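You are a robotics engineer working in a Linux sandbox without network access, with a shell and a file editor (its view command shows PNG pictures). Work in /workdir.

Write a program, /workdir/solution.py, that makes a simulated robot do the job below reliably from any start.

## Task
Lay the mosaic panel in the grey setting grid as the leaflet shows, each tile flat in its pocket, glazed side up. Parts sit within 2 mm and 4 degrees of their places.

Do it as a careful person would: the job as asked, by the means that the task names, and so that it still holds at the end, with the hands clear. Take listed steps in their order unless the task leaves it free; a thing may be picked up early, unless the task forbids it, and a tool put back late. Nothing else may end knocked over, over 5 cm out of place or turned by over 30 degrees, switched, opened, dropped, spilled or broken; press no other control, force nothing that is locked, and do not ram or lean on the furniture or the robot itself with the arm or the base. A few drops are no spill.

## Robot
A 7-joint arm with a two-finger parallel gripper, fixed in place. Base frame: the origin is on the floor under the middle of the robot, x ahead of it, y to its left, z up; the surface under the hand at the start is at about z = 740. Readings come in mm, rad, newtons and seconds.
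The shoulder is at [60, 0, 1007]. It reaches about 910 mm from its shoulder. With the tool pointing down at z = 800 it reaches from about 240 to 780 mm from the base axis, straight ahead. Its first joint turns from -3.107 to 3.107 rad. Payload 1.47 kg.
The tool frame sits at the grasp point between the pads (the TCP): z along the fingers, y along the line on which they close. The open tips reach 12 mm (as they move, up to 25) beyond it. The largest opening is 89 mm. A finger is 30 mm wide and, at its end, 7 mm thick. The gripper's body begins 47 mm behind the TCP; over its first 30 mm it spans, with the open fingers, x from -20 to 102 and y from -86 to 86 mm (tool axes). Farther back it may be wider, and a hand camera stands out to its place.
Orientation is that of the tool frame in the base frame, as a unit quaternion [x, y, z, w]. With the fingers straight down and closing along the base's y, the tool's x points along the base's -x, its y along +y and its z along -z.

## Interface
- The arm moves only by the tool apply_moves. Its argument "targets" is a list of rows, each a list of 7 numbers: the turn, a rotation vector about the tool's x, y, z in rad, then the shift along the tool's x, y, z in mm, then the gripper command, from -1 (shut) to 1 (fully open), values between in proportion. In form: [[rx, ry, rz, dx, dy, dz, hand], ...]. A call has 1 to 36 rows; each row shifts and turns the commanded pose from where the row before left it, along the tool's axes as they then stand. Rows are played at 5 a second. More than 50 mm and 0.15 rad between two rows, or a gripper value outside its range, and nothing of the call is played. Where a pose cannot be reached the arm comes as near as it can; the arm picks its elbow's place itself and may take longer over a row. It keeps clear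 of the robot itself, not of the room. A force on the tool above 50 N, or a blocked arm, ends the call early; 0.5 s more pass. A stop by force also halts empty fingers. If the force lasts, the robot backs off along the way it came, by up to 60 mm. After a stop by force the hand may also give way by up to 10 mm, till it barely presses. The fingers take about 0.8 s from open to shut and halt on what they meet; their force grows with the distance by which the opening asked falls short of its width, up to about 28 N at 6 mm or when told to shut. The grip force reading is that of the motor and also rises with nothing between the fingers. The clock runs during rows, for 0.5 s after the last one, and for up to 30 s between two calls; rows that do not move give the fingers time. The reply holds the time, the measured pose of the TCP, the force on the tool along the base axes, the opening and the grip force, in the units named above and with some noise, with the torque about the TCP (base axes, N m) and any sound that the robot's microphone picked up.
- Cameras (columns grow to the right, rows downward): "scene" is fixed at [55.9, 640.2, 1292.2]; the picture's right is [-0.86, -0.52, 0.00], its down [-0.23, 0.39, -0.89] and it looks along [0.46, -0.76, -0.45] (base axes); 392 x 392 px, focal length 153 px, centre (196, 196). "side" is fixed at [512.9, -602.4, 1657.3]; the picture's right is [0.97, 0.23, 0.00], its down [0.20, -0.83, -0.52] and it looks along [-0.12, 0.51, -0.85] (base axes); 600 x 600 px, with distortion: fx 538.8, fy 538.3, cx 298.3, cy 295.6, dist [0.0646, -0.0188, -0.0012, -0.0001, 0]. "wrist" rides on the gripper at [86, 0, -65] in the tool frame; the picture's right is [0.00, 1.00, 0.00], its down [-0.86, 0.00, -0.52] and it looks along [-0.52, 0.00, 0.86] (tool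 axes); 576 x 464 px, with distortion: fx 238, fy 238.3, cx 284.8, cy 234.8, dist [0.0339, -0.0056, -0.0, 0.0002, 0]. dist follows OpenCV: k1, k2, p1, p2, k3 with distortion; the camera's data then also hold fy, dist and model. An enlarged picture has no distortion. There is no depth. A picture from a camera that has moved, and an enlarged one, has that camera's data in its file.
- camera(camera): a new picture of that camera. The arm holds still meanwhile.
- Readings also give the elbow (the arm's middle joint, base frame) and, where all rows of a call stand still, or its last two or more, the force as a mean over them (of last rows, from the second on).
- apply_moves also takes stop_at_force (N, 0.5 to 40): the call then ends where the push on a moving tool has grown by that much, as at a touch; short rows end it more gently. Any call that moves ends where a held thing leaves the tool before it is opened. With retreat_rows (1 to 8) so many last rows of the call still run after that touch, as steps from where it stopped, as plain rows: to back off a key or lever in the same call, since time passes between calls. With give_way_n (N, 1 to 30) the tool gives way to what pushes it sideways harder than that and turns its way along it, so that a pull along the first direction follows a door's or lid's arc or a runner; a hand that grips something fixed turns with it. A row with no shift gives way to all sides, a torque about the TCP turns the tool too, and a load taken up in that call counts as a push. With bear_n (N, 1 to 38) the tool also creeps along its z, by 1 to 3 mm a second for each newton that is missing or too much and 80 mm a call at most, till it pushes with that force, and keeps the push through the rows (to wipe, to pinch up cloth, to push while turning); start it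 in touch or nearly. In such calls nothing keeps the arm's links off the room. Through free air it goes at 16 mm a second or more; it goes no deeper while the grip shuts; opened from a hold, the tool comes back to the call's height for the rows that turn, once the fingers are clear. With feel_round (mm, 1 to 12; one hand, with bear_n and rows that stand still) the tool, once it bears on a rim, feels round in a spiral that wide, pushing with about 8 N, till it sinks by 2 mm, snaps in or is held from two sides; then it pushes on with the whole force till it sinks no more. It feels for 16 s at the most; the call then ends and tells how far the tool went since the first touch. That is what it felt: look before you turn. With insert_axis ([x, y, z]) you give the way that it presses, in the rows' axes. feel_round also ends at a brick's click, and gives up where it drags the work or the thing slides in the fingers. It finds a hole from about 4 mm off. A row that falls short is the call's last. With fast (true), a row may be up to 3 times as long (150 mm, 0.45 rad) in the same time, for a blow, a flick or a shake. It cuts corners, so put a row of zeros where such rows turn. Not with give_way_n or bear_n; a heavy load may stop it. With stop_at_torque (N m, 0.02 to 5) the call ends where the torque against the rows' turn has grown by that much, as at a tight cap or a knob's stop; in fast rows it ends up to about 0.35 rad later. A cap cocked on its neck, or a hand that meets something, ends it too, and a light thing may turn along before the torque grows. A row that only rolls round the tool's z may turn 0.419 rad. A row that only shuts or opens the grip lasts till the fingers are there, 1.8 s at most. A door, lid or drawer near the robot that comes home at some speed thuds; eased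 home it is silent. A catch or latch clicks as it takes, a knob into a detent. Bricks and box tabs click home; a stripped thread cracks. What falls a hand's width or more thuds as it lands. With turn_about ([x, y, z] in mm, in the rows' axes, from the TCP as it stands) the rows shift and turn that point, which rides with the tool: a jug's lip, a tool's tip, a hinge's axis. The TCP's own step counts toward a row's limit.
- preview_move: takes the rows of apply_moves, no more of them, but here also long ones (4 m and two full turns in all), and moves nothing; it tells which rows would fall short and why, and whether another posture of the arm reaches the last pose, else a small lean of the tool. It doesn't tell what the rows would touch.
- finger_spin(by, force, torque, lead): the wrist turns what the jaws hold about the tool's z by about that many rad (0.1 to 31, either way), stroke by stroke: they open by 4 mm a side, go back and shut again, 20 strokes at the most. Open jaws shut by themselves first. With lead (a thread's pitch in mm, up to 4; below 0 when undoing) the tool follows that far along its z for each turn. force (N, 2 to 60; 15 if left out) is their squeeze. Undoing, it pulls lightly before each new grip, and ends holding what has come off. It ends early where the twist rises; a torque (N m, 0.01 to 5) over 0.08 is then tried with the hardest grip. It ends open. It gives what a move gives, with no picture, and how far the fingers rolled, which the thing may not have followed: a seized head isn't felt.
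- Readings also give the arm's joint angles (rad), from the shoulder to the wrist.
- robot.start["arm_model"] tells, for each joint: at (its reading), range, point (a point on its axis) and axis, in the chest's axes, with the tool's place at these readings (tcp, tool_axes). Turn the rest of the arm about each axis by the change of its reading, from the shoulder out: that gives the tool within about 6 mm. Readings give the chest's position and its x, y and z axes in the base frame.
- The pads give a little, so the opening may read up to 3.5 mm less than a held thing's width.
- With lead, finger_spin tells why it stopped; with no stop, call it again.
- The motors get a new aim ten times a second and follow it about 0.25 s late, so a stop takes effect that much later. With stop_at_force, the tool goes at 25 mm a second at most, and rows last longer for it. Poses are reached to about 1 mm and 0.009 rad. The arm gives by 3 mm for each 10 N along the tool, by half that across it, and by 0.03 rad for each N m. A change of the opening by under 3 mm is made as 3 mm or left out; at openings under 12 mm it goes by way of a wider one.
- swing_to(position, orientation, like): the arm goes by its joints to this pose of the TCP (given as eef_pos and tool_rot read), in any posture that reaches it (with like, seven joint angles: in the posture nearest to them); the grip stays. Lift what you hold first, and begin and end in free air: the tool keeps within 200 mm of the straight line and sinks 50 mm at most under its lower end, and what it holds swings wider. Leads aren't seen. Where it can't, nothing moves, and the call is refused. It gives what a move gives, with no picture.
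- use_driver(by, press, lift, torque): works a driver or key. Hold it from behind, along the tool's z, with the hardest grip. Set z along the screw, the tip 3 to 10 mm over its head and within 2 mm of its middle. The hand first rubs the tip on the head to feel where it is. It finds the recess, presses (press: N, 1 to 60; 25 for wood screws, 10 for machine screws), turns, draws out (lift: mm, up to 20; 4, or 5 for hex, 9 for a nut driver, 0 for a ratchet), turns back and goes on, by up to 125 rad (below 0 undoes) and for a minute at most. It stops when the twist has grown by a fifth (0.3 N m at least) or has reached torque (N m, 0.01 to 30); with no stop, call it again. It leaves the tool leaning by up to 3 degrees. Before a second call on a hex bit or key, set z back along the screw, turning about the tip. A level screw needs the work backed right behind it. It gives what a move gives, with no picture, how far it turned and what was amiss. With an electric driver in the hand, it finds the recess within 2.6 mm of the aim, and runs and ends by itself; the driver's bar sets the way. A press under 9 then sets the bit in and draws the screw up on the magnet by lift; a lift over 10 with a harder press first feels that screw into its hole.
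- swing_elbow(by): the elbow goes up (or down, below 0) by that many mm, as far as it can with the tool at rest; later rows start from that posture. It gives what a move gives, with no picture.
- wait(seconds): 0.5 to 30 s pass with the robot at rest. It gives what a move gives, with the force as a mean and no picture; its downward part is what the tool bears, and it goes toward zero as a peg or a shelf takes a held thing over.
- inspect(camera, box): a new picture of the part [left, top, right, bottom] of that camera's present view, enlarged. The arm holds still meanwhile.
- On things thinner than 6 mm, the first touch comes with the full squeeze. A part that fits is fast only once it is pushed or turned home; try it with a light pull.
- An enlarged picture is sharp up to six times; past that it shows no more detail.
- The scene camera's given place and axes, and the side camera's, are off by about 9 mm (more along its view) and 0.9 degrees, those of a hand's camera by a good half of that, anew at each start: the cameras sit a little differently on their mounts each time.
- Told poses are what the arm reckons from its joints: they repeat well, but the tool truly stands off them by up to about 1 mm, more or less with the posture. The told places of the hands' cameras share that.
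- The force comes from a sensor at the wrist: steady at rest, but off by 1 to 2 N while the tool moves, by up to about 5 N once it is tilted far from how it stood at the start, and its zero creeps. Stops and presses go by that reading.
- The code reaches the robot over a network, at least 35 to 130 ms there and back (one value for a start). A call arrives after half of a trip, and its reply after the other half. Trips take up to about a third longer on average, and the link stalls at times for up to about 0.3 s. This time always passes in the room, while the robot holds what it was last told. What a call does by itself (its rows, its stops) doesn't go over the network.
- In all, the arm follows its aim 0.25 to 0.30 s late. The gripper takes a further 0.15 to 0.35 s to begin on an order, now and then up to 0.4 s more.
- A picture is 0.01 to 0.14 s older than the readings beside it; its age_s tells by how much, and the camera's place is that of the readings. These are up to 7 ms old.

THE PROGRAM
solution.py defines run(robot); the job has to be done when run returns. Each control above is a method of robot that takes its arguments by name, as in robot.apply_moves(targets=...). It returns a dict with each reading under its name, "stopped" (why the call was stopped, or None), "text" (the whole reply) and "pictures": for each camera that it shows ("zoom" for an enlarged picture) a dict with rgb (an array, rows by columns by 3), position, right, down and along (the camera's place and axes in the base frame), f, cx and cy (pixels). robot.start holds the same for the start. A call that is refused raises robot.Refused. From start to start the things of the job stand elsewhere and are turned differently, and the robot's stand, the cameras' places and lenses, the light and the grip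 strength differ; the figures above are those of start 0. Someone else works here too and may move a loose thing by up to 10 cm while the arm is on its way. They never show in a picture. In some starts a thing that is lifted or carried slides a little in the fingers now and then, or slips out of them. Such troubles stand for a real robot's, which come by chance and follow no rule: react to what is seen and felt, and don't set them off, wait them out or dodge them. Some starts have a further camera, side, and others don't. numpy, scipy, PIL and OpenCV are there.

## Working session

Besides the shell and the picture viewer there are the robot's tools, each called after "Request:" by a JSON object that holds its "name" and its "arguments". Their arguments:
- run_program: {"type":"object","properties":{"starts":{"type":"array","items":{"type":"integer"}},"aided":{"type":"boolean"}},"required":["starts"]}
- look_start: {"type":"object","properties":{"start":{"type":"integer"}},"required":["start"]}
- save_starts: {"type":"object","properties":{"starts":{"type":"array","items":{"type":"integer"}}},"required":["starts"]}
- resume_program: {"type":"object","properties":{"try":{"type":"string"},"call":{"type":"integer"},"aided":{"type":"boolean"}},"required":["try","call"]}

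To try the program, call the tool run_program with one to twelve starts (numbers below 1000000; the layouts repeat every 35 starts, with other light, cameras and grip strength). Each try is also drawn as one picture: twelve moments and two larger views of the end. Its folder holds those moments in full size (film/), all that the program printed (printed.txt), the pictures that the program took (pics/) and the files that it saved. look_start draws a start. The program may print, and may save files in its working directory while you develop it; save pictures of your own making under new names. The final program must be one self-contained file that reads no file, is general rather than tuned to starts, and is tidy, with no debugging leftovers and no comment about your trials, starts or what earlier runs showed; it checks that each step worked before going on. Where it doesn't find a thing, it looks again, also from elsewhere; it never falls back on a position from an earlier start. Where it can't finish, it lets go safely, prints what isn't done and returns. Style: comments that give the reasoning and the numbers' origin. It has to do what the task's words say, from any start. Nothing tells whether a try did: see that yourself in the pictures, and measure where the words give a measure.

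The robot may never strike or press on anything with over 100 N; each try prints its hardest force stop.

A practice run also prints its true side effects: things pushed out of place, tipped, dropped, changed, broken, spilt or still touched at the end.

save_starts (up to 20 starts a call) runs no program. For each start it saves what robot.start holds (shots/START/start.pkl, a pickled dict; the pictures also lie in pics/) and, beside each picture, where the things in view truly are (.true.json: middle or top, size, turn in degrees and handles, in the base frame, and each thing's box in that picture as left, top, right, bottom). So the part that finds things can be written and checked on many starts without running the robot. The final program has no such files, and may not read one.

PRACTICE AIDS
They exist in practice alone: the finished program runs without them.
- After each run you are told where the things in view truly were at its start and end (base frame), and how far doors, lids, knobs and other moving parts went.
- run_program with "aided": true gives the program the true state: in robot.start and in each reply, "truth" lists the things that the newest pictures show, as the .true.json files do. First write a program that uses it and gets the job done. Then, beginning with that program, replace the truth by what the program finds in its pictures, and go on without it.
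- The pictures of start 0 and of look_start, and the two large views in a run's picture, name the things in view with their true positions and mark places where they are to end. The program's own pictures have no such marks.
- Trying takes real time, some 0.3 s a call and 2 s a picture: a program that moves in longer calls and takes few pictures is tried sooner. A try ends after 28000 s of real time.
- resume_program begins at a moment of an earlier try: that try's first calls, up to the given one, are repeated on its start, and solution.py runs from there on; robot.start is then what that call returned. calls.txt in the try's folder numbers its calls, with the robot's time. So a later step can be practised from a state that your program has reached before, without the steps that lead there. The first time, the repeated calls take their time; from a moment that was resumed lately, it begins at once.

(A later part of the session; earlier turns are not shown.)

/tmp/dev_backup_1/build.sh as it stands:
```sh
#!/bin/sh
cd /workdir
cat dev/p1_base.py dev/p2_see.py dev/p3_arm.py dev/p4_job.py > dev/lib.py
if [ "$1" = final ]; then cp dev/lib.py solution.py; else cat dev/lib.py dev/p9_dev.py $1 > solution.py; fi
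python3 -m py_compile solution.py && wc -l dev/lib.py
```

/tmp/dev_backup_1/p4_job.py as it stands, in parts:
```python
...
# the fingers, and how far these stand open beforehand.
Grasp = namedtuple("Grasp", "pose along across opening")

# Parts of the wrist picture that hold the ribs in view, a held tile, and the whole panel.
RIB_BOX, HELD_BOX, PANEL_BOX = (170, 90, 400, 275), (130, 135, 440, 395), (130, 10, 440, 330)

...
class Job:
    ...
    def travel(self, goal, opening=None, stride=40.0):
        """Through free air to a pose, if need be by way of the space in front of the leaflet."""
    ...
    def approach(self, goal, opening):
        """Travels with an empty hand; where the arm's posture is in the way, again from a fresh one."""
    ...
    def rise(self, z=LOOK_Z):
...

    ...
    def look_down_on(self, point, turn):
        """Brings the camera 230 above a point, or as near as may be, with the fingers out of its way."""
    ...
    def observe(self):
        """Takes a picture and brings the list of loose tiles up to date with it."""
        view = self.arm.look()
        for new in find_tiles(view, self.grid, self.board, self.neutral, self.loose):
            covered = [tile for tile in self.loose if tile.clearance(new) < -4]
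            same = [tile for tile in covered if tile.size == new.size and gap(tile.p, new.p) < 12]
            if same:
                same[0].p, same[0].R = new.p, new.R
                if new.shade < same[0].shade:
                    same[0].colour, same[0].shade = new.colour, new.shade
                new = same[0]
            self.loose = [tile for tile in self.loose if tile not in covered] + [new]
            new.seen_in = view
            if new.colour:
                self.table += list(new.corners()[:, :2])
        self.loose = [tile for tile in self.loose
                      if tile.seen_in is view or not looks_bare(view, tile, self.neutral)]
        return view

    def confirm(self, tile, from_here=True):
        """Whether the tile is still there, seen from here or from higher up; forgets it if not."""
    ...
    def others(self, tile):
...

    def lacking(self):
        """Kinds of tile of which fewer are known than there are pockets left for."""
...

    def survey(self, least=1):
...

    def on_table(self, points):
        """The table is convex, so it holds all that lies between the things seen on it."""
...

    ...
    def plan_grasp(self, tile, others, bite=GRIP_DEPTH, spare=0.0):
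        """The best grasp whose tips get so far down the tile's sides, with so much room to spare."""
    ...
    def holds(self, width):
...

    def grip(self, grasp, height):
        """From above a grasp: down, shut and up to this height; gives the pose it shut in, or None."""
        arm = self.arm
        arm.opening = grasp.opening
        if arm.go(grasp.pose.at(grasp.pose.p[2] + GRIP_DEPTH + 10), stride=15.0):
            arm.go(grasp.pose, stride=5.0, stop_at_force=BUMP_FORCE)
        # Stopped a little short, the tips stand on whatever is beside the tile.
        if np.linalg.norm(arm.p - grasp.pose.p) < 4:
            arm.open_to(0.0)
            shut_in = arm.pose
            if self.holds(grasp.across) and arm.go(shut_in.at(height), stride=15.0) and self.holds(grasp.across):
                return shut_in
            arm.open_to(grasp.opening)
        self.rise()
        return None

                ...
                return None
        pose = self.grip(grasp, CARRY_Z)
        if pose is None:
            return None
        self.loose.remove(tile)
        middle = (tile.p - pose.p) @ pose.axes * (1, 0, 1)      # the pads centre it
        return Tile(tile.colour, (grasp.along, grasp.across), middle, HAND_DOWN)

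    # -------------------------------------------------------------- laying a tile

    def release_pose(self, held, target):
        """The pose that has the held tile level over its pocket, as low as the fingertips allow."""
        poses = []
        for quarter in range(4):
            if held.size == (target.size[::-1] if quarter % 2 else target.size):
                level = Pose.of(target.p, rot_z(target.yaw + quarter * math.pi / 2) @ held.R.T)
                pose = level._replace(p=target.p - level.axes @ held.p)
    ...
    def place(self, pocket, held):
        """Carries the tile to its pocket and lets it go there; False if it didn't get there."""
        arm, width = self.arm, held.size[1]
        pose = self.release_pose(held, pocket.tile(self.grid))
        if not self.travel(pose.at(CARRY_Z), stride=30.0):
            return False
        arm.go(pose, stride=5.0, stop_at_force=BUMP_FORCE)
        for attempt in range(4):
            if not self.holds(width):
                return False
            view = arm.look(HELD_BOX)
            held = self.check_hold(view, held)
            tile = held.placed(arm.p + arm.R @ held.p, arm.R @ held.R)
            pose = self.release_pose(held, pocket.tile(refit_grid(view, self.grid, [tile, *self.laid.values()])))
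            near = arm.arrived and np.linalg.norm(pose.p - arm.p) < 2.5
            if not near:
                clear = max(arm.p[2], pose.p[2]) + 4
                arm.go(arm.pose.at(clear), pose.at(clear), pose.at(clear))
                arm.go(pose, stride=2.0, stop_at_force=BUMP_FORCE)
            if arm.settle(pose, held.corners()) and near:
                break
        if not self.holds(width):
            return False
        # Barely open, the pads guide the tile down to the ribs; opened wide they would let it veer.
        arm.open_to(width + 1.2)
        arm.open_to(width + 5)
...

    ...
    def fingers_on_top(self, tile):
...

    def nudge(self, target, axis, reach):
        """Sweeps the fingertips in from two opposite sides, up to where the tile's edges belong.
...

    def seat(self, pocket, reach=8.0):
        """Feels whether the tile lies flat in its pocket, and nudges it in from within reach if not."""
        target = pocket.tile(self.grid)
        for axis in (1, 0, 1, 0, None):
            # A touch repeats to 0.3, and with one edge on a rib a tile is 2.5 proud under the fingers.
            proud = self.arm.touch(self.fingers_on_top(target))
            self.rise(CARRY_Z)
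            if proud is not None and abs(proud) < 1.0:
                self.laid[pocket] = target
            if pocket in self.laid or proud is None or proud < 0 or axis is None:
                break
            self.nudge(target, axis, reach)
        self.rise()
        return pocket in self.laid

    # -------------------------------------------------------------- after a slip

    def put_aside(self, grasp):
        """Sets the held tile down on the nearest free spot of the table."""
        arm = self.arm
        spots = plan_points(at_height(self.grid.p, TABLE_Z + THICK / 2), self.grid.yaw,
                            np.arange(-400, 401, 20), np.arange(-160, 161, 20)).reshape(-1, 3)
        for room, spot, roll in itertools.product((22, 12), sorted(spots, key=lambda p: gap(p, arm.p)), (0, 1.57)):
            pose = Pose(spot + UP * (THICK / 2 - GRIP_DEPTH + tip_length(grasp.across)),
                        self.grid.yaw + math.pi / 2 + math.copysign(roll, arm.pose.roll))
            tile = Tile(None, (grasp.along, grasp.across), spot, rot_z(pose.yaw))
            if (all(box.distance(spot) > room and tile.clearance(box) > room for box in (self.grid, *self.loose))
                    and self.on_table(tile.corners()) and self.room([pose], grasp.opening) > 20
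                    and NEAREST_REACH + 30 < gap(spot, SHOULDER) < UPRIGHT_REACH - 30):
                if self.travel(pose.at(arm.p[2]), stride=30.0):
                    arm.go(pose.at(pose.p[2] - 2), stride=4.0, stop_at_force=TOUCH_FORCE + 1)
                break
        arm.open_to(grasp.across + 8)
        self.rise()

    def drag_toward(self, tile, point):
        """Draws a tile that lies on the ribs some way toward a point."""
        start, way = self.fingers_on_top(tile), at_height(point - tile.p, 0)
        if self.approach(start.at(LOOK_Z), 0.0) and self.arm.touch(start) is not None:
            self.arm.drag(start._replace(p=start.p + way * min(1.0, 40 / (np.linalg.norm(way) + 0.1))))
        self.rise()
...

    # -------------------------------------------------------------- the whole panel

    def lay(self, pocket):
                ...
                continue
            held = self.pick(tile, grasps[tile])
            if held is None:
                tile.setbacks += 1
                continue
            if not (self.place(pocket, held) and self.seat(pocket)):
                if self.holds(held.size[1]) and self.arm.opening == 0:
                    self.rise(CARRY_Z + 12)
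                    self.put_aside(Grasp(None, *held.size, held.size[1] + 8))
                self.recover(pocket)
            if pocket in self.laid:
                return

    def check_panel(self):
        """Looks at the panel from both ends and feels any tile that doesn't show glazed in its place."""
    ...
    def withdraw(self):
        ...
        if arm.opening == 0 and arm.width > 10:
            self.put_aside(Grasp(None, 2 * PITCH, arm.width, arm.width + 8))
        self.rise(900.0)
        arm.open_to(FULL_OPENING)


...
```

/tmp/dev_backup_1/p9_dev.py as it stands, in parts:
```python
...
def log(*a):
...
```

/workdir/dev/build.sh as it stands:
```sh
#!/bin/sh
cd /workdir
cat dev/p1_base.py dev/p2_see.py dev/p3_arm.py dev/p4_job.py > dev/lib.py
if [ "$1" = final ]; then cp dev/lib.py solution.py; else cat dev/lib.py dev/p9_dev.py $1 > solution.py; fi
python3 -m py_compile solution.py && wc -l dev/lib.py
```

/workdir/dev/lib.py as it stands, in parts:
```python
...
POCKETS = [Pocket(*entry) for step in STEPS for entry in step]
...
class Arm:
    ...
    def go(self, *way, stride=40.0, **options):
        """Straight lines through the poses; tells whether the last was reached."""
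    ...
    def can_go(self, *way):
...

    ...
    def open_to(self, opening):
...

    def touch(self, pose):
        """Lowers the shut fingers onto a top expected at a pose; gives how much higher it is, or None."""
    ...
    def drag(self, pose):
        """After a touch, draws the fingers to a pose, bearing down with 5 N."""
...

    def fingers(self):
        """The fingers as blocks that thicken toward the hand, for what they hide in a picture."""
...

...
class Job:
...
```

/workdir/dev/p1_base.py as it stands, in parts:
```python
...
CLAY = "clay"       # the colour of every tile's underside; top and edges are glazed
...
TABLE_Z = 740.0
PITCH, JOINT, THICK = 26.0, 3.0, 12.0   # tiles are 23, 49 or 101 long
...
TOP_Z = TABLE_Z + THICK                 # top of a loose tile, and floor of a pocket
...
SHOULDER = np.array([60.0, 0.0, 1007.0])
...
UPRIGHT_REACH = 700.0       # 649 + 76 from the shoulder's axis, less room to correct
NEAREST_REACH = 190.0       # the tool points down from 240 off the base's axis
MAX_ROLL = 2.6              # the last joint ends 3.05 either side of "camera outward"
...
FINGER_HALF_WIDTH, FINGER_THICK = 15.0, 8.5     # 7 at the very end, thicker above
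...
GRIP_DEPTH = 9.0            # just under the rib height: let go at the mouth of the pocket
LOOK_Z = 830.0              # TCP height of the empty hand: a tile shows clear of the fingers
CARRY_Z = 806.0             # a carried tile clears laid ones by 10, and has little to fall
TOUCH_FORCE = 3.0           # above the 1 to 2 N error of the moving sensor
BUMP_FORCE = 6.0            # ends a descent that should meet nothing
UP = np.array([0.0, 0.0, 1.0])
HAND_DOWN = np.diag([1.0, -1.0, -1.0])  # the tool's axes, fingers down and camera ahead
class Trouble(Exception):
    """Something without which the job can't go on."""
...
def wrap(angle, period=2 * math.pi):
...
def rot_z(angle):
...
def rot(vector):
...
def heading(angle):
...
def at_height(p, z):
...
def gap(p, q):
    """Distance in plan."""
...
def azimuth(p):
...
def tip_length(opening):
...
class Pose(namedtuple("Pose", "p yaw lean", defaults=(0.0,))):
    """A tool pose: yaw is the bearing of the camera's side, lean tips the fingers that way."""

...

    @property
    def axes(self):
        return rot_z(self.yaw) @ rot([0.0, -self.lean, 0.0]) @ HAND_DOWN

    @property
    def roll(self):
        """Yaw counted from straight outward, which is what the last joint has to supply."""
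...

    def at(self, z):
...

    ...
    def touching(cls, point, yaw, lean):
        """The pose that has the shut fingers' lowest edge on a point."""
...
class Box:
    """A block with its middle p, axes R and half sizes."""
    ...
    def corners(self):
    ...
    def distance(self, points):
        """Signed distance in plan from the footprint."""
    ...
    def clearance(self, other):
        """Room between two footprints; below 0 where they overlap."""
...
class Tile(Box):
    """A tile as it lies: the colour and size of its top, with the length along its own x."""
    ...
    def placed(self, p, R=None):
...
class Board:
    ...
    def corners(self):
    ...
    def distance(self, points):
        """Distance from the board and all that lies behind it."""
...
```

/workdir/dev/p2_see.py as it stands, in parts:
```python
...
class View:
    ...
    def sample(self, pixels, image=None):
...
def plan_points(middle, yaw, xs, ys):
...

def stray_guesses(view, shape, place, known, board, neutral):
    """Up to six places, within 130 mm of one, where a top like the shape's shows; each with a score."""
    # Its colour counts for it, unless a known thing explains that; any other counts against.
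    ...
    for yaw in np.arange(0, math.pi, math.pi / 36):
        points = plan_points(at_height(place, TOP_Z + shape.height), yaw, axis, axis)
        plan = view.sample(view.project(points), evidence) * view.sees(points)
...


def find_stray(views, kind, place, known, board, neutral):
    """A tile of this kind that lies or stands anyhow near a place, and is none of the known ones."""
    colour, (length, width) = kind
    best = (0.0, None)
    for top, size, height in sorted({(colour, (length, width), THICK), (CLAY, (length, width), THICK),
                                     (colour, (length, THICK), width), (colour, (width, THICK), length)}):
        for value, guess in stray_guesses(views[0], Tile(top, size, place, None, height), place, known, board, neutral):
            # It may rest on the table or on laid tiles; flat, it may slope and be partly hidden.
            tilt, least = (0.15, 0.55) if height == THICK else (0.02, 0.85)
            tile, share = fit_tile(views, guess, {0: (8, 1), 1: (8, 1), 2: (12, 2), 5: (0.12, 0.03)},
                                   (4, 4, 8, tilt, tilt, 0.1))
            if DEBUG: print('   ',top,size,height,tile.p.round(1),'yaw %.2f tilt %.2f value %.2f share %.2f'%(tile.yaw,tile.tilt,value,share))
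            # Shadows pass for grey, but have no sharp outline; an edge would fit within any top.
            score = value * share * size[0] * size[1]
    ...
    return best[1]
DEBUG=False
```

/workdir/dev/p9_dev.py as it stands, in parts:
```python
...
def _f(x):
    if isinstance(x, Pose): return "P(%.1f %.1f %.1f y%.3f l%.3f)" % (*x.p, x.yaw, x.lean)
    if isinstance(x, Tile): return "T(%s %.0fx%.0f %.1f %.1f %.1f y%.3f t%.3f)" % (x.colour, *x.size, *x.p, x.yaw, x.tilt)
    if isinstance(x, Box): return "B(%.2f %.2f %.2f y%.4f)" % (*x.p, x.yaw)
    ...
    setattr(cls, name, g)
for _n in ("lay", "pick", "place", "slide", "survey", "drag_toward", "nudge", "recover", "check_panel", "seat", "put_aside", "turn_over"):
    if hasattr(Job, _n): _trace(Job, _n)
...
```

```bash
cd /workdir; python3 - <<'EOF'
p='dev/p2_see.py'; s=open(p).read()
s=s.replace("            if DEBUG: print('   ',top,size,height,tile.p.round(1),'yaw %.2f tilt %.2f value %.2f share %.2f'%(tile.yaw,tile.tilt,value,share))\n","").replace("DEBUG=False\n","")
s=s.replace('''    colour, (length, width) = kind
    best = (0.0, None)
    for top, size, height in sorted({(colour, (length, width), THICK), (CLAY, (length, width), THICK),
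                                     (colour, (length, THICK), width), (colour, (width, THICK), length)}):
        for value, guess in stray_guesses(views[0], Tile(top, size, place, None, height), place, known, board, neutral):
''','''    colour, (length, width) = kind
    attitudes = {(colour, (length, width), THICK), (CLAY, (length, width), THICK),
                 (colour, (length, THICK), width), (colour, (width, THICK), length)}
    best = (0.0, None)
    for view, (top, size, height) in itertools.product(views[:1], sorted(attitudes)):
        shape = Tile(top, size, place, np.eye(3), height)
        for value, guess in stray_guesses(view, shape, known, board, neutral):
''')
s=s.replace('''def stray_guesses(view, shape, place, known, board, neutral):
    """Up to six places, within 130 mm of one, where a top like the shape's shows; each with a score."""''','''def stray_guesses(view, shape, known, board, neutral):
    """Up to six places within 130 mm of a tile's where a top like its own shows, each with a score."""''')
s=s.replace("points = plan_points(at_height(place, TOP_Z + shape.height), yaw, axis, axis)","points = plan_points(at_height(shape.p, TOP_Z + shape.height), yaw, axis, axis)")
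open(p,'w').write(s)

p='dev/p1_base.py'; s=open(p).read()
s=s.replace('''    @property
    def spare(self):''','''    @property
    def glaze_up(self):
        return self.colour != CLAY and self.height == THICK

    @property
    def spare(self):''')
open(p,'w').write(s)

p='dev/p4_job.py'; s=open(p).read()
def rep(a,b):
    global s
    assert s.count(a)==1,(s.count(a),a)
    s=s.replace(a,b)
def between(a,b,new):
    global s
    i=s.index(a); j=s.index(b,i); s=s[:i]+new+s[j:]
rep('''                if new.shade < same[0].shade:
''','''                if new.shade < same[0].shade or CLAY in (new.colour, same[0].colour):
''')
rep('''            if new.colour:
''','''            if new.colour not in (None, CLAY):      # furniture may be as red as clay
''')
between('    def grip(self, grasp, height):','    # -------------------------------------------------------------- laying a tile','''    def grip(self, tile, grasp, height):
        """From above a grasp: down, shut and up to this height; gives the tile as held, in the tool's frame."""
        arm = self.arm
        arm.opening = grasp.opening
        if arm.go(grasp.pose.at(grasp.pose.p[2] + GRIP_DEPTH + 10), stride=15.0):
            arm.go(grasp.pose, stride=5.0, stop_at_force=BUMP_FORCE)
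        # Stopped a little short, the tips stand on whatever is beside the tile.
        if np.linalg.norm(arm.p - grasp.pose.p) < 4:
            arm.open_to(0.0)
            middle = (tile.p - arm.p) @ arm.pose.axes * (1, 0, 1)       # the pads centre it
            if self.holds(grasp.across) and arm.go(arm.pose.at(height), stride=15.0) and self.holds(grasp.across):
                self.loose = self.others(tile)
                return Tile(tile.colour, (grasp.along, grasp.across), middle, HAND_DOWN, tile.height)
            arm.open_to(grasp.opening)
        self.rise()
        return None

    def pick(self, tile, grasp):
        """Looks at the tile from close by and lifts it, if it is still what it seemed; gives it as held."""
        arm, kind = self.arm, tile.kind
        if not (self.approach(grasp.pose.at(LOOK_Z), grasp.opening) and self.confirm(tile) and tile.kind == kind):
            return None
        grasp = self.plan_grasp(tile, self.others(tile), spare=tile.spare)
        if grasp is None:
            return None
        if gap(grasp.pose.p, arm.p) > 15 or abs(wrap(grasp.pose.yaw - arm.pose.yaw)) > 0.3:
            if not self.approach(grasp.pose.at(LOOK_Z), grasp.opening):
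                return None
        return self.grip(tile, grasp, CARRY_Z)

''')
between('    def seat(self, pocket, reach=8.0):','    # -------------------------------------------------------------- the whole panel','''    def seat(self, pocket, reach=8.0):
        """Feels if the tile lies flat, else nudges it in from within reach; False if there is none to feel."""
        target = pocket.tile(self.grid)
        for axis in (1, 0, 1, 0, None):
            # A touch repeats to 0.3, and with one edge on a rib a tile is 2.5 proud under the fingers.
            proud = self.arm.touch(self.fingers_on_top(target))
            self.rise(CARRY_Z)
            if proud is not None and abs(proud) < 1.0:
                self.laid[pocket] = target
            if pocket in self.laid or proud is None or proud < 0 or axis is None:
                break
            self.nudge(target, axis, reach)
        self.rise()
        return proud is not None

    # -------------------------------------------------------------- after a slip

    def put_aside(self, held):
        """Sets the held tile down on the nearest bare spot, with room to turn it over if it needs that."""
        arm, width = self.arm, held.size[1]
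        self.rise(CARRY_Z + held.height)
        spots = plan_points(at_height(self.grid.p, TABLE_Z + held.height / 2), self.grid.yaw,
                            np.arange(-400, 401, 20), np.arange(-160, 161, 20)).reshape(-1, 3)
        for room, spot, roll in itertools.product((22, 12, 6), sorted(spots, key=lambda p: gap(p, arm.p)), (0, 1.57)):
            pose = Pose(spot, self.grid.yaw + math.pi / 2 + math.copysign(roll, arm.pose.roll))
            tile, pose = held.placed(spot, rot_z(pose.yaw)), pose._replace(p=spot - pose.axes @ held.p)
            if (all(box.distance(spot) > room and tile.clearance(box) > room for box in (self.grid, *self.loose))
                    and self.on_table(tile.corners()) and self.room([pose], width + 8) > 20
                    and NEAREST_REACH + 30 < gap(spot, SHOULDER) < UPRIGHT_REACH - 30
                    and (held.glaze_up or room == 6 or self.plan_turn(tile))
                    and (self.travel(pose.at(arm.p[2]), stride=30.0) or not self.holds(width))):
                break
        if self.holds(width):
            arm.go(arm.pose.at(pose.p[2] - 2), stride=4.0, stop_at_force=TOUCH_FORCE + 1)
            arm.open_to(width + 8)
        self.rise(LOOK_Z + held.height - THICK)

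    def plan_turn(self, tile):
        """How to roll a face-down or upright tile over where it is on the table, if there is room."""
        for quarter in range(4):
            along, across = tile.size[::-1] if quarter % 2 else tile.size
            if along != (max(tile.size) if tile.height == THICK else THICK):
                continue
            yaw, tall = tile.yaw + quarter * math.pi / 2, max(along, tile.height)
            ahead = heading(yaw)
            foot = at_height(tile.p - (along - THICK) / 2 * ahead, TABLE_Z)     # where it stands upright
            # Taken 10 from its end at this lean, the hand clears the table by 20 before and
            # after a quarter turn.  It does so within 170, which has to be off the plate.
            take = Pose.touching(foot + 4 * ahead + 2 * UP, yaw, 0.87)
            turned = rot(np.cross(UP, ahead) * math.pi / 2) @ (take.p - at_height(tile.p, TABLE_Z + THICK / 2))
            stand = Pose(foot + UP * tall / 2 + turned, yaw, take.lean - math.pi / 2)
            push = Pose.touching(foot - (THICK / 2 + FINGER_HALF_WIDTH + 5) * ahead + UP * (tall - 8), yaw, 0.0)
            way = [take, stand, push] if tile.height == THICK else [push]
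            bed = Box(foot + tall / 2 * ahead, rot_z(yaw), ((tall + THICK) / 2, across / 2, 0))
            if (abs(push.roll) < MAX_ROLL and Box(foot, bed.R, (170, 45, 0)).clearance(self.grid) > 0
                    and all(bed.clearance(other) > 16 for other in self.loose) and self.on_table(bed.corners())
                    and self.room(way, across + 12) > 20 and self.arm.can_go(*way)):
                return Turn(Grasp(take, along, across, across + 12), stand, push)
        return None

    def turn_over(self, tile, turn):
        """Stands a face-down tile on its end, and tips an upright one over."""
        arm, (grasp, stand, push) = self.arm, turn
        above = push.at(push.p[2] + 30)
        if tile.height == THICK:
            # Lifted by 45 more than it will stand, its far end swings 15 clear of the table.
            if not (self.approach(grasp.pose.at(LOOK_Z), grasp.opening) and self.grip(tile, grasp, stand.p[2] + 45)):
                return
            if arm.go(stand.at(stand.p[2] + 15)):
                arm.go(stand.at(stand.p[2] - 2), stride=2.0, stop_at_force=TOUCH_FORCE + 1)
            arm.open_to(grasp.opening)
            self.rise(above.p[2])
        if self.approach(above, 0.0) and arm.go(push, stride=5.0, stop_at_force=BUMP_FORCE):
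            # It is past its balance after 11; rising with its back keeps it from sliding instead.
            arm.go(push._replace(p=push.p + 24 * heading(push.yaw) + 9 * UP), stride=3.0, stop_at_force=BUMP_FORCE)

    def drag_clear(self, tile, target):
        """Draws a tile that can't be grasped up to 40 toward its pocket, or away if it lies off the plate."""
        start = self.fingers_on_top(tile)
        way = at_height(target.p - tile.p if self.grid.distance(tile.p) < 0 else tile.p - self.grid.p, 0)
        if self.approach(start.at(LOOK_Z + tile.height - THICK), 0.0) and self.arm.touch(start) is not None:
            self.arm.drag(start._replace(p=start.p + way * min(1.0, 40 / (np.linalg.norm(way) + 0.1))))

    def recover(self, pocket, place):
        """Sees to a tile lost near a place, till it is seated or lies glaze up on the table; False if not."""
        target, decoys = pocket.tile(self.grid), []
        for attempt in range(12):
            self.rise()
            # A second picture from 90 to the side gives the height at which the tile lies.
            views = [self.observe() for aside in (0, -90)
                     if self.look_down_on(place + aside * heading(azimuth(place)), (1.5, -1.5, 0.0)[attempt % 3])]
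            if pocket.kind not in self.lacking():
                return True
            known = [tile for tile in (*self.loose, *self.laid.values(), *decoys) if tile.glaze_up]
            tile = find_stray(views, pocket.kind, place, known, self.board, self.neutral)
            if tile is None:
                if attempt == 2:
                    self.survey()
                place = next((t.p for t in self.loose if t.colour == CLAY and self.on_table([t.p])), place)
                continue
            self.loose = [t for t in self.loose if t.colour not in (None, CLAY) or t.clearance(tile) > -4]
            place, overhang, decoys = tile.p, target.distance(tile.corners()).max(), []
            grasp = next(filter(None, (self.plan_grasp(tile, self.loose, bite) for bite in (8, 5, 2))), None)
            turn = None if tile.glaze_up else self.plan_turn(tile)
            if turn:
                self.turn_over(tile, turn)
            elif tile.glaze_up and overhang < 12 and (grasp is None or attempt < 2):
                if self.approach(self.fingers_on_top(target).at(LOOK_Z), 0.0) and not self.seat(pocket, overhang + 7):
                    decoys = [target]       # in shade, the empty pocket passes for a grey tile
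                if pocket in self.laid:
                    return True
            elif grasp is None:
                self.drag_clear(tile, target)
            elif self.approach(grasp.pose.at(LOOK_Z + tile.height - THICK), grasp.opening):
                held = self.grip(tile, grasp, CARRY_Z + tile.height)
                if held:
                    self.put_aside(held)
                    place = self.arm.p
        return False

''')
between('            held = self.pick(tile, grasps[tile])','            if pocket in self.laid:\n                return\n\n    def check_panel','''            held = self.pick(tile, grasps[tile])
            if held is None:
                tile.setbacks += 1
                if pocket.kind in self.lacking() - self.missed:     # it was moved, or fell back askew
                    self.recover(pocket, tile.p)
            else:
                if self.place(pocket, held):
                    self.seat(pocket)
                elif self.holds(held.size[1]):
                    self.put_aside(held)
                if pocket not in self.laid and not self.recover(pocket, self.arm.p):
                    raise Trouble("a tile slipped from the fingers and couldn't be retrieved")
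''')
rep('''        if not self.travel(pose.at(CARRY_Z), stride=30.0):
            return False
''','''        if not (self.travel(pose.at(CARRY_Z), stride=30.0) and self.holds(width)):
            return False
''')
rep('''            self.put_aside(Grasp(None, 2 * PITCH, arm.width, arm.width + 8))
''','''            self.put_aside(Tile(None, (2 * PITCH, arm.width), (0, 0, tip_length(arm.width)), HAND_DOWN))
''')
rep('''Grasp = namedtuple("Grasp", "pose along across opening")
''','''Grasp = namedtuple("Grasp", "pose along across opening")
# A way to turn a tile over: the grasp, the pose that stands it on end, and where the push begins.
Turn = namedtuple("Turn", "grasp stand push")
''')
open(p,'w').write(s)

p='dev/p9_dev.py'; s=open(p).read()
s=s.replace('"drag_toward"','"drag_clear"').replace('"T(%s %.0fx%.0f %.1f %.1f %.1f y%.3f t%.3f)" % (x.colour, *x.size, *x.p, x.yaw, x.tilt)','"T(%s %.0fx%.0f %.1f %.1f %.1f y%.3f t%.3f%s)" % (x.colour, *x.size, *x.p, x.yaw, x.tilt, "" if x.height == THICK else " H%.0f" % x.height)')
open(p,'w').write(s)
EOF
dev/build.sh; grep -n "calibrate\|board\|touch P" runs/016_start49/log.txt | head -6; sed -n 170,182p runs/016_start49/calls.txt | cut -c1-200
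```

```text
1570 dev/lib.py
7:   6.6 #6 board Board(700 -97 y-1.702)
18:  22.4 #21 calibrate ([-8.12 4.36 1.50 -7.61 -1.82 4.06], B(464.68 -100.47 752.00 y-1.5782))
22:  38.2 #25 < touch P(464.9 -74.5 776.4 y-0.007 l0.000) = -0.10
24:  39.3 #26 board Board(693 -89 y-1.709)
64:  80.4 #55   < touch P(530.3 -23.0 788.4 y-1.578 l0.000) = -0.20
93: 109.8 #74   < touch P(529.7 -101.0 788.4 y1.563 l0.000) = -0.20
170 241.8 s camera
171 243.2 s apply_moves
172 244.7 s apply_moves
173 246.0 s apply_moves
174 247.2 s apply_moves
175 247.4 s preview_move
176 249.5 s apply_moves
177 250.9 s apply_moves
178 251.8 s apply_moves
179 252.7 s apply_moves
180 252.8 s preview_move
181 258.1 s apply_moves
182 258.2 s camera
```

```bash
cd /workdir; cat > dev/x_flip.py <<'EOF'

import random
def _upset(self, pocket, mode):
    """Puts a loose tile of the pocket's kind face down (or on end) on purpose."""
    arm = self.arm
    tiles = [t for t in self.loose if t.kind == pocket.kind and self.plan_grasp(t, self.others(t))]
    if not tiles: return None
    tile = min(tiles, key=lambda t: gap(t.p, self.grid.p))
    held = self.pick(tile, self.plan_grasp(tile, self.others(tile)))
    if held is None: return None
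    held.colour = CLAY
    self.put_aside(held)
    place = arm.p
    self.look_down_on(place, 1.5); self.observe()
    tile = min(self.loose, key=lambda t: gap(t.p, place)); self.loose = self.others(tile)
    turn = self.plan_turn(tile)
    log("UPSET", tile, mode, turn)
    if turn is None: return None
    if mode == "end":
        turn = turn._replace(push=turn.push.at(turn.push.p[2] + 40))
    self.turn_over(tile, turn)
    return place
def _steps(self):
    todo = [(POCKETS[5], "flip"), (POCKETS[4], "flip"), (POCKETS[0], "flip"), (POCKETS[3], "end"), (POCKETS[6], "flip"), (POCKETS[1], "flip"), (POCKETS[8], "end")]
    for pocket, mode in todo[:3] + random.sample(todo[3:], 2):
        place = _upset(self, pocket, mode)
        if place is not None:
            print(pocket, mode, self.recover(pocket, place))
        else: print(pocket, "not upset")
    raise Trouble("experiment over")
Job.lay_steps = _steps
EOF
dev/build.sh dev/x_flip.py
```

```text
1570 dev/lib.py
```

Request:
{"name": "run_program", "arguments": {"starts": [49,57,71]}}

```text
start 49: the program ran to its end; ended at 278 s after 269 calls; force stops 0; side effects: none; picture: runs/017_start49/film.png
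truly, at the start (base frame, mm): green border strip middle [392.0, -486.0, 746.0], turned 74.0 degrees; white half tile middle [754.0, -397.0, 746.0], turned -111.0 degrees; green border strip middle [466.0, 91.0, 746.0], turned -147.0 degrees; yellow half tile middle [344.0, -192.0, 746.0], turned 172.0 degrees; white square tile middle [679.0, 365.0, 746.0], turned -28.0 degrees; grey half tile middle [530.0, -573.0, 746.0], turned 110.0 degrees; blue half tile middle [321.0, 18.0, 746.0], turned 42.0 degrees; grey half tile middle [479.0, -379.0, 746.0], turned -169.0 degrees; blue square tile middle [480.0, -285.0, 746.0], turned 9.0 degrees; yellow square tile middle [522.0, -452.0, 746.0], turned 168.0 degrees; yellow square tile middle [408.0, 282.0, 746.0], turned 15.0 degrees; blue square tile middle [613.0, 114.0, 746.0], turned -145.0 degrees; grey half tile middle [333.0, 80.0, 746.0], turned -22.0 degrees; blue half tile middle [625.0, -45.0, 746.0], turned 100.0 degrees; grey half tile middle [414.0, 169.0, 746.0], turned -15.0 degrees; white square tile middle [317.0, -452.0, 746.0], turned -139.0 degrees
truly, at the end (base frame, mm): green border strip middle [392.0, -486.0, 746.0], turned 74.0 degrees; white half tile middle [754.0, -397.0, 746.0], turned -111.0 degrees; green border strip middle [476.0, 102.0, 746.0], turned 155.0 degrees; yellow half tile middle [344.0, -192.0, 746.0], turned 172.0 degrees; white square tile middle [679.0, 365.0, 746.0], turned -28.0 degrees; grey half tile middle [530.0, -573.0, 746.0], turned 110.0 degrees; blue half tile middle [321.0, 18.0, 746.0], turned 42.0 degrees; grey half tile middle [479.0, -379.0, 746.0], turned -169.0 degrees; blue square tile middle [480.0, -285.0, 746.0], turned 9.0 degrees;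 yellow square tile middle [522.0, -452.0, 746.0], turned 168.0 degrees; yellow square tile middle [408.0, 282.0, 746.0], turned 15.0 degrees; blue square tile middle [613.0, 114.0, 746.0], turned -145.0 degrees; grey half tile middle [378.0, 100.0, 746.0], turned -180.0 degrees; blue half tile middle [625.0, -45.0, 746.0], turned 100.0 degrees; grey half tile middle [414.0, 169.0, 746.0], turned -15.0 degrees; white square tile middle [317.0, -452.0, 746.0], turned -139.0 degrees
the grey 49 x 23 tile at column 4, row 2 flip True
the white 49 x 49 tile at column 2, row 2 not upset
the green 101 x 23 tile at column 1, row 1 flip True
the blue 49 x 49 tile at column 9, row 2 not upset
the yellow 49 x 23 tile at column 1, row 2 not upset
Stopped: experiment over
Not laid: the green 101 x 23 tile at column 1, row 1; the white 49 x 23 tile at column 5, row 1; the green 101 x 23 tile at column 7, row 1; the yellow 49 x 23 tile at column 1, row 2; the white 49 x 49 tile at column 2, row 2; the grey 49 x 23 tile at column 4, row 2; the blue 49 x 23 tile at column 6, row 2; the grey 49 x 23 tile at column 8, row 2; the blue 49 x 49 tile at column 9, row 2; the yellow 49 x 49 tile at column 4, row 3; the yellow 49 x 49 tile at column 6, row 3; the blue 49 x 49 tile at column 1, row 4; the grey 49 x 23 tile at column 3, row 4; the blue 49 x 23 tile at column 4, row 5; the grey 49 x 23 tile at column 6, row 5; the white 49 x 49 tile at column 8, row 4; the yellow 49 x 23 tile at column 10, row 4; the green 101 x 23 tile at column 1, row 6; the white 49 x 23 tile at column 5, row 6; the green 101 x 23 tile at column 7, row 6

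start 57: the program ran to its end; ended at 587 s after 455 calls; force stops 0; side effects: none; picture: runs/017_start57/film.png
truly, at the start (base frame, mm): green border strip middle [561.0, 353.0, 746.0], turned 108.0 degrees; white half tile middle [639.0, 125.0, 746.0], turned -177.0 degrees; green border strip middle [404.0, 541.0, 746.0], turned -63.0 degrees; yellow half tile middle [663.0, 277.0, 746.0], turned 136.0 degrees; white square tile middle [129.0, 679.0, 746.0], turned -90.0 degrees; grey half tile middle [798.0, 189.0, 746.0], turned 119.0 degrees; blue half tile middle [326.0, 206.0, 746.0], turned -22.0 degrees; grey half tile middle [399.0, 141.0, 746.0], turned 122.0 degrees; blue square tile middle [447.0, 64.0, 746.0], turned 55.0 degrees; yellow square tile middle [525.0, 27.0, 746.0], turned 149.0 degrees; yellow square tile middle [314.0, 771.0, 746.0], turned 89.0 degrees; blue square tile middle [180.0, 354.0, 746.0], turned -84.0 degrees; grey half tile middle [212.0, 427.0, 746.0], turned -46.0 degrees; blue half tile middle [172.0, 482.0, 746.0], turned 4.0 degrees; grey half tile middle [243.0, 714.0, 746.0], turned 7.0 degrees; white square tile middle [760.0, 36.0, 746.0], turned -108.0 degrees
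truly, at the end (base frame, mm): green border strip middle [548.0, 376.0, 746.0], turned 134.0 degrees; white half tile middle [639.0, 125.0, 746.0], turned -177.0 degrees; green border strip middle [404.0, 541.0, 746.0], turned -63.0 degrees; yellow half tile middle [663.0, 277.0, 746.0], turned 136.0 degrees; white square tile middle [168.0, 557.0, 746.0], turned 44.0 degrees; grey half tile middle [798.0, 189.0, 746.0], turned 119.0 degrees; blue half tile middle [326.0, 206.0, 746.0], turned -22.0 degrees; grey half tile middle [383.0, 146.0, 746.0], turned 133.0 degrees; blue square tile middle [447.0, 64.0, 746.0], turned 55.0 degrees; yellow square tile middle [525.0, 27.0, 746.0], turned 149.0 degrees; yellow square tile middle [314.0, 771.0, 746.0], turned 89.0 degrees; blue square tile middle [180.0, 354.0, 746.0], turned -84.0 degrees; grey half tile middle [212.0, 427.0, 746.0], turned -46.0 degrees; blue half tile middle [105.0, 496.0, 746.0], turned 3.0 degrees; grey half tile middle [243.0, 714.0, 746.0], turned 7.0 degrees; white square tile middle [760.0, 36.0, 746.0], turned -108.0 degrees
the grey 49 x 23 tile at column 4, row 2 flip True
the white 49 x 49 tile at column 2, row 2 flip True
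the green 101 x 23 tile at column 1, row 1 flip True
the yellow 49 x 23 tile at column 1, row 2 end True
the white 49 x 23 tile at column 5, row 1 flip True
Stopped: experiment over
Not laid: the green 101 x 23 tile at column 1, row 1; the white 49 x 23 tile at column 5, row 1; the green 101 x 23 tile at column 7, row 1; the yellow 49 x 23 tile at column 1, row 2; the white 49 x 49 tile at column 2, row 2; the grey 49 x 23 tile at column 4, row 2; the blue 49 x 23 tile at column 6, row 2; the grey 49 x 23 tile at column 8, row 2; the blue 49 x 49 tile at column 9, row 2; the yellow 49 x 49 tile at column 4, row 3; the yellow 49 x 49 tile at column 6, row 3; the blue 49 x 49 tile at column 1, row 4; the grey 49 x 23 tile at column 3, row 4; the blue 49 x 23 tile at column 4, row 5; the grey 49 x 23 tile at column 6, row 5; the white 49 x 49 tile at column 8, row 4; the yellow 49 x 23 tile at column 10, row 4; the green 101 x 23 tile at column 1, row 6; the white 49 x 23 tile at column 5, row 6; the green 101 x 23 tile at column 7, row 6

start 71: the program ran to its end; ended at 429 s after 331 calls; force stops 0; side effects: none; picture: runs/017_start71/film.png
truly, at the start (base frame, mm): green border strip middle [854.0, 153.0, 746.0], turned -17.0 degrees; white half tile middle [383.0, 180.0, 746.0], turned -44.0 degrees; green border strip middle [377.0, 523.0, 746.0], turned 157.0 degrees; yellow half tile middle [638.0, 13.0, 746.0], turned -30.0 degrees; white square tile middle [216.0, 446.0, 746.0], turned -116.0 degrees; grey half tile middle [745.0, -97.0, 746.0], turned 63.0 degrees; blue half tile middle [291.0, 360.0, 746.0], turned 79.0 degrees; grey half tile middle [764.0, 76.0, 746.0], turned -123.0 degrees; blue square tile middle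 [853.0, 20.0, 746.0], turned 136.0 degrees; yellow square tile middle [625.0, -74.0, 746.0], turned -27.0 degrees; yellow square tile middle [511.0, 404.0, 746.0], turned -30.0 degrees; blue square tile middle [423.0, 605.0, 746.0], turned -61.0 degrees; grey half tile middle [196.0, 316.0, 746.0], turned -100.0 degrees; blue half tile middle [291.0, 219.0, 746.0], turned -65.0 degrees; grey half tile middle [276.0, 516.0, 746.0], turned -157.0 degrees; white square tile middle [546.0, -10.0, 746.0], turned -157.0 degrees
truly, at the end (base frame, mm): green border strip middle [854.0, 153.0, 746.0], turned -17.0 degrees; white half tile middle [358.0, 174.0, 746.0], turned -46.0 degrees; green border strip middle [377.0, 523.0, 746.0], turned 157.0 degrees; yellow half tile middle [638.0, 13.0, 746.0], turned -30.0 degrees; white square tile middle [216.0, 446.0, 746.0], turned -116.0 degrees; grey half tile middle [745.0, -97.0, 746.0], turned 63.0 degrees; blue half tile middle [291.0, 360.0, 746.0], turned 79.0 degrees; grey half tile middle [764.0, 76.0, 746.0], turned -123.0 degrees; blue square tile middle [853.0, 20.0, 746.0], turned 136.0 degrees; yellow square tile middle [625.0, -74.0, 746.0], turned -27.0 degrees; yellow square tile middle [511.0, 404.0, 746.0], turned -30.0 degrees; blue square tile middle [423.0, 605.0, 746.0], turned -61.0 degrees; grey half tile middle [224.0, 323.0, 746.0], turned -135.0 degrees; blue half tile middle [272.0, 233.0, 746.0], turned -47.0 degrees; grey half tile middle [276.0, 516.0, 746.0], turned -157.0 degrees; white square tile middle [555.0, 2.0, 746.0], turned -137.0 degrees
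the grey 49 x 23 tile at column 4, row 2 flip True
the white 49 x 49 tile at column 2, row 2 flip True
the green 101 x 23 tile at column 1, row 1 not upset
the blue 49 x 23 tile at column 6, row 2 flip True
the white 49 x 23 tile at column 5, row 1 flip True
Stopped: experiment over
Not laid: the green 101 x 23 tile at column 1, row 1; the white 49 x 23 tile at column 5, row 1; the green 101 x 23 tile at column 7, row 1; the yellow 49 x 23 tile at column 1, row 2; the white 49 x 49 tile at column 2, row 2; the grey 49 x 23 tile at column 4, row 2; the blue 49 x 23 tile at column 6, row 2; the grey 49 x 23 tile at column 8, row 2; the blue 49 x 49 tile at column 9, row 2; the yellow 49 x 49 tile at column 4, row 3; the yellow 49 x 49 tile at column 6, row 3; the blue 49 x 49 tile at column 1, row 4; the grey 49 x 23 tile at column 3, row 4; the blue 49 x 23 tile at column 4, row 5; the grey 49 x 23 tile at column 6, row 5; the white 49 x 49 tile at column 8, row 4; the yellow 49 x 23 tile at column 10, row 4; the green 101 x 23 tile at column 1, row 6; the white 49 x 23 tile at column 5, row 6; the green 101 x 23 tile at column 7, row 6
```

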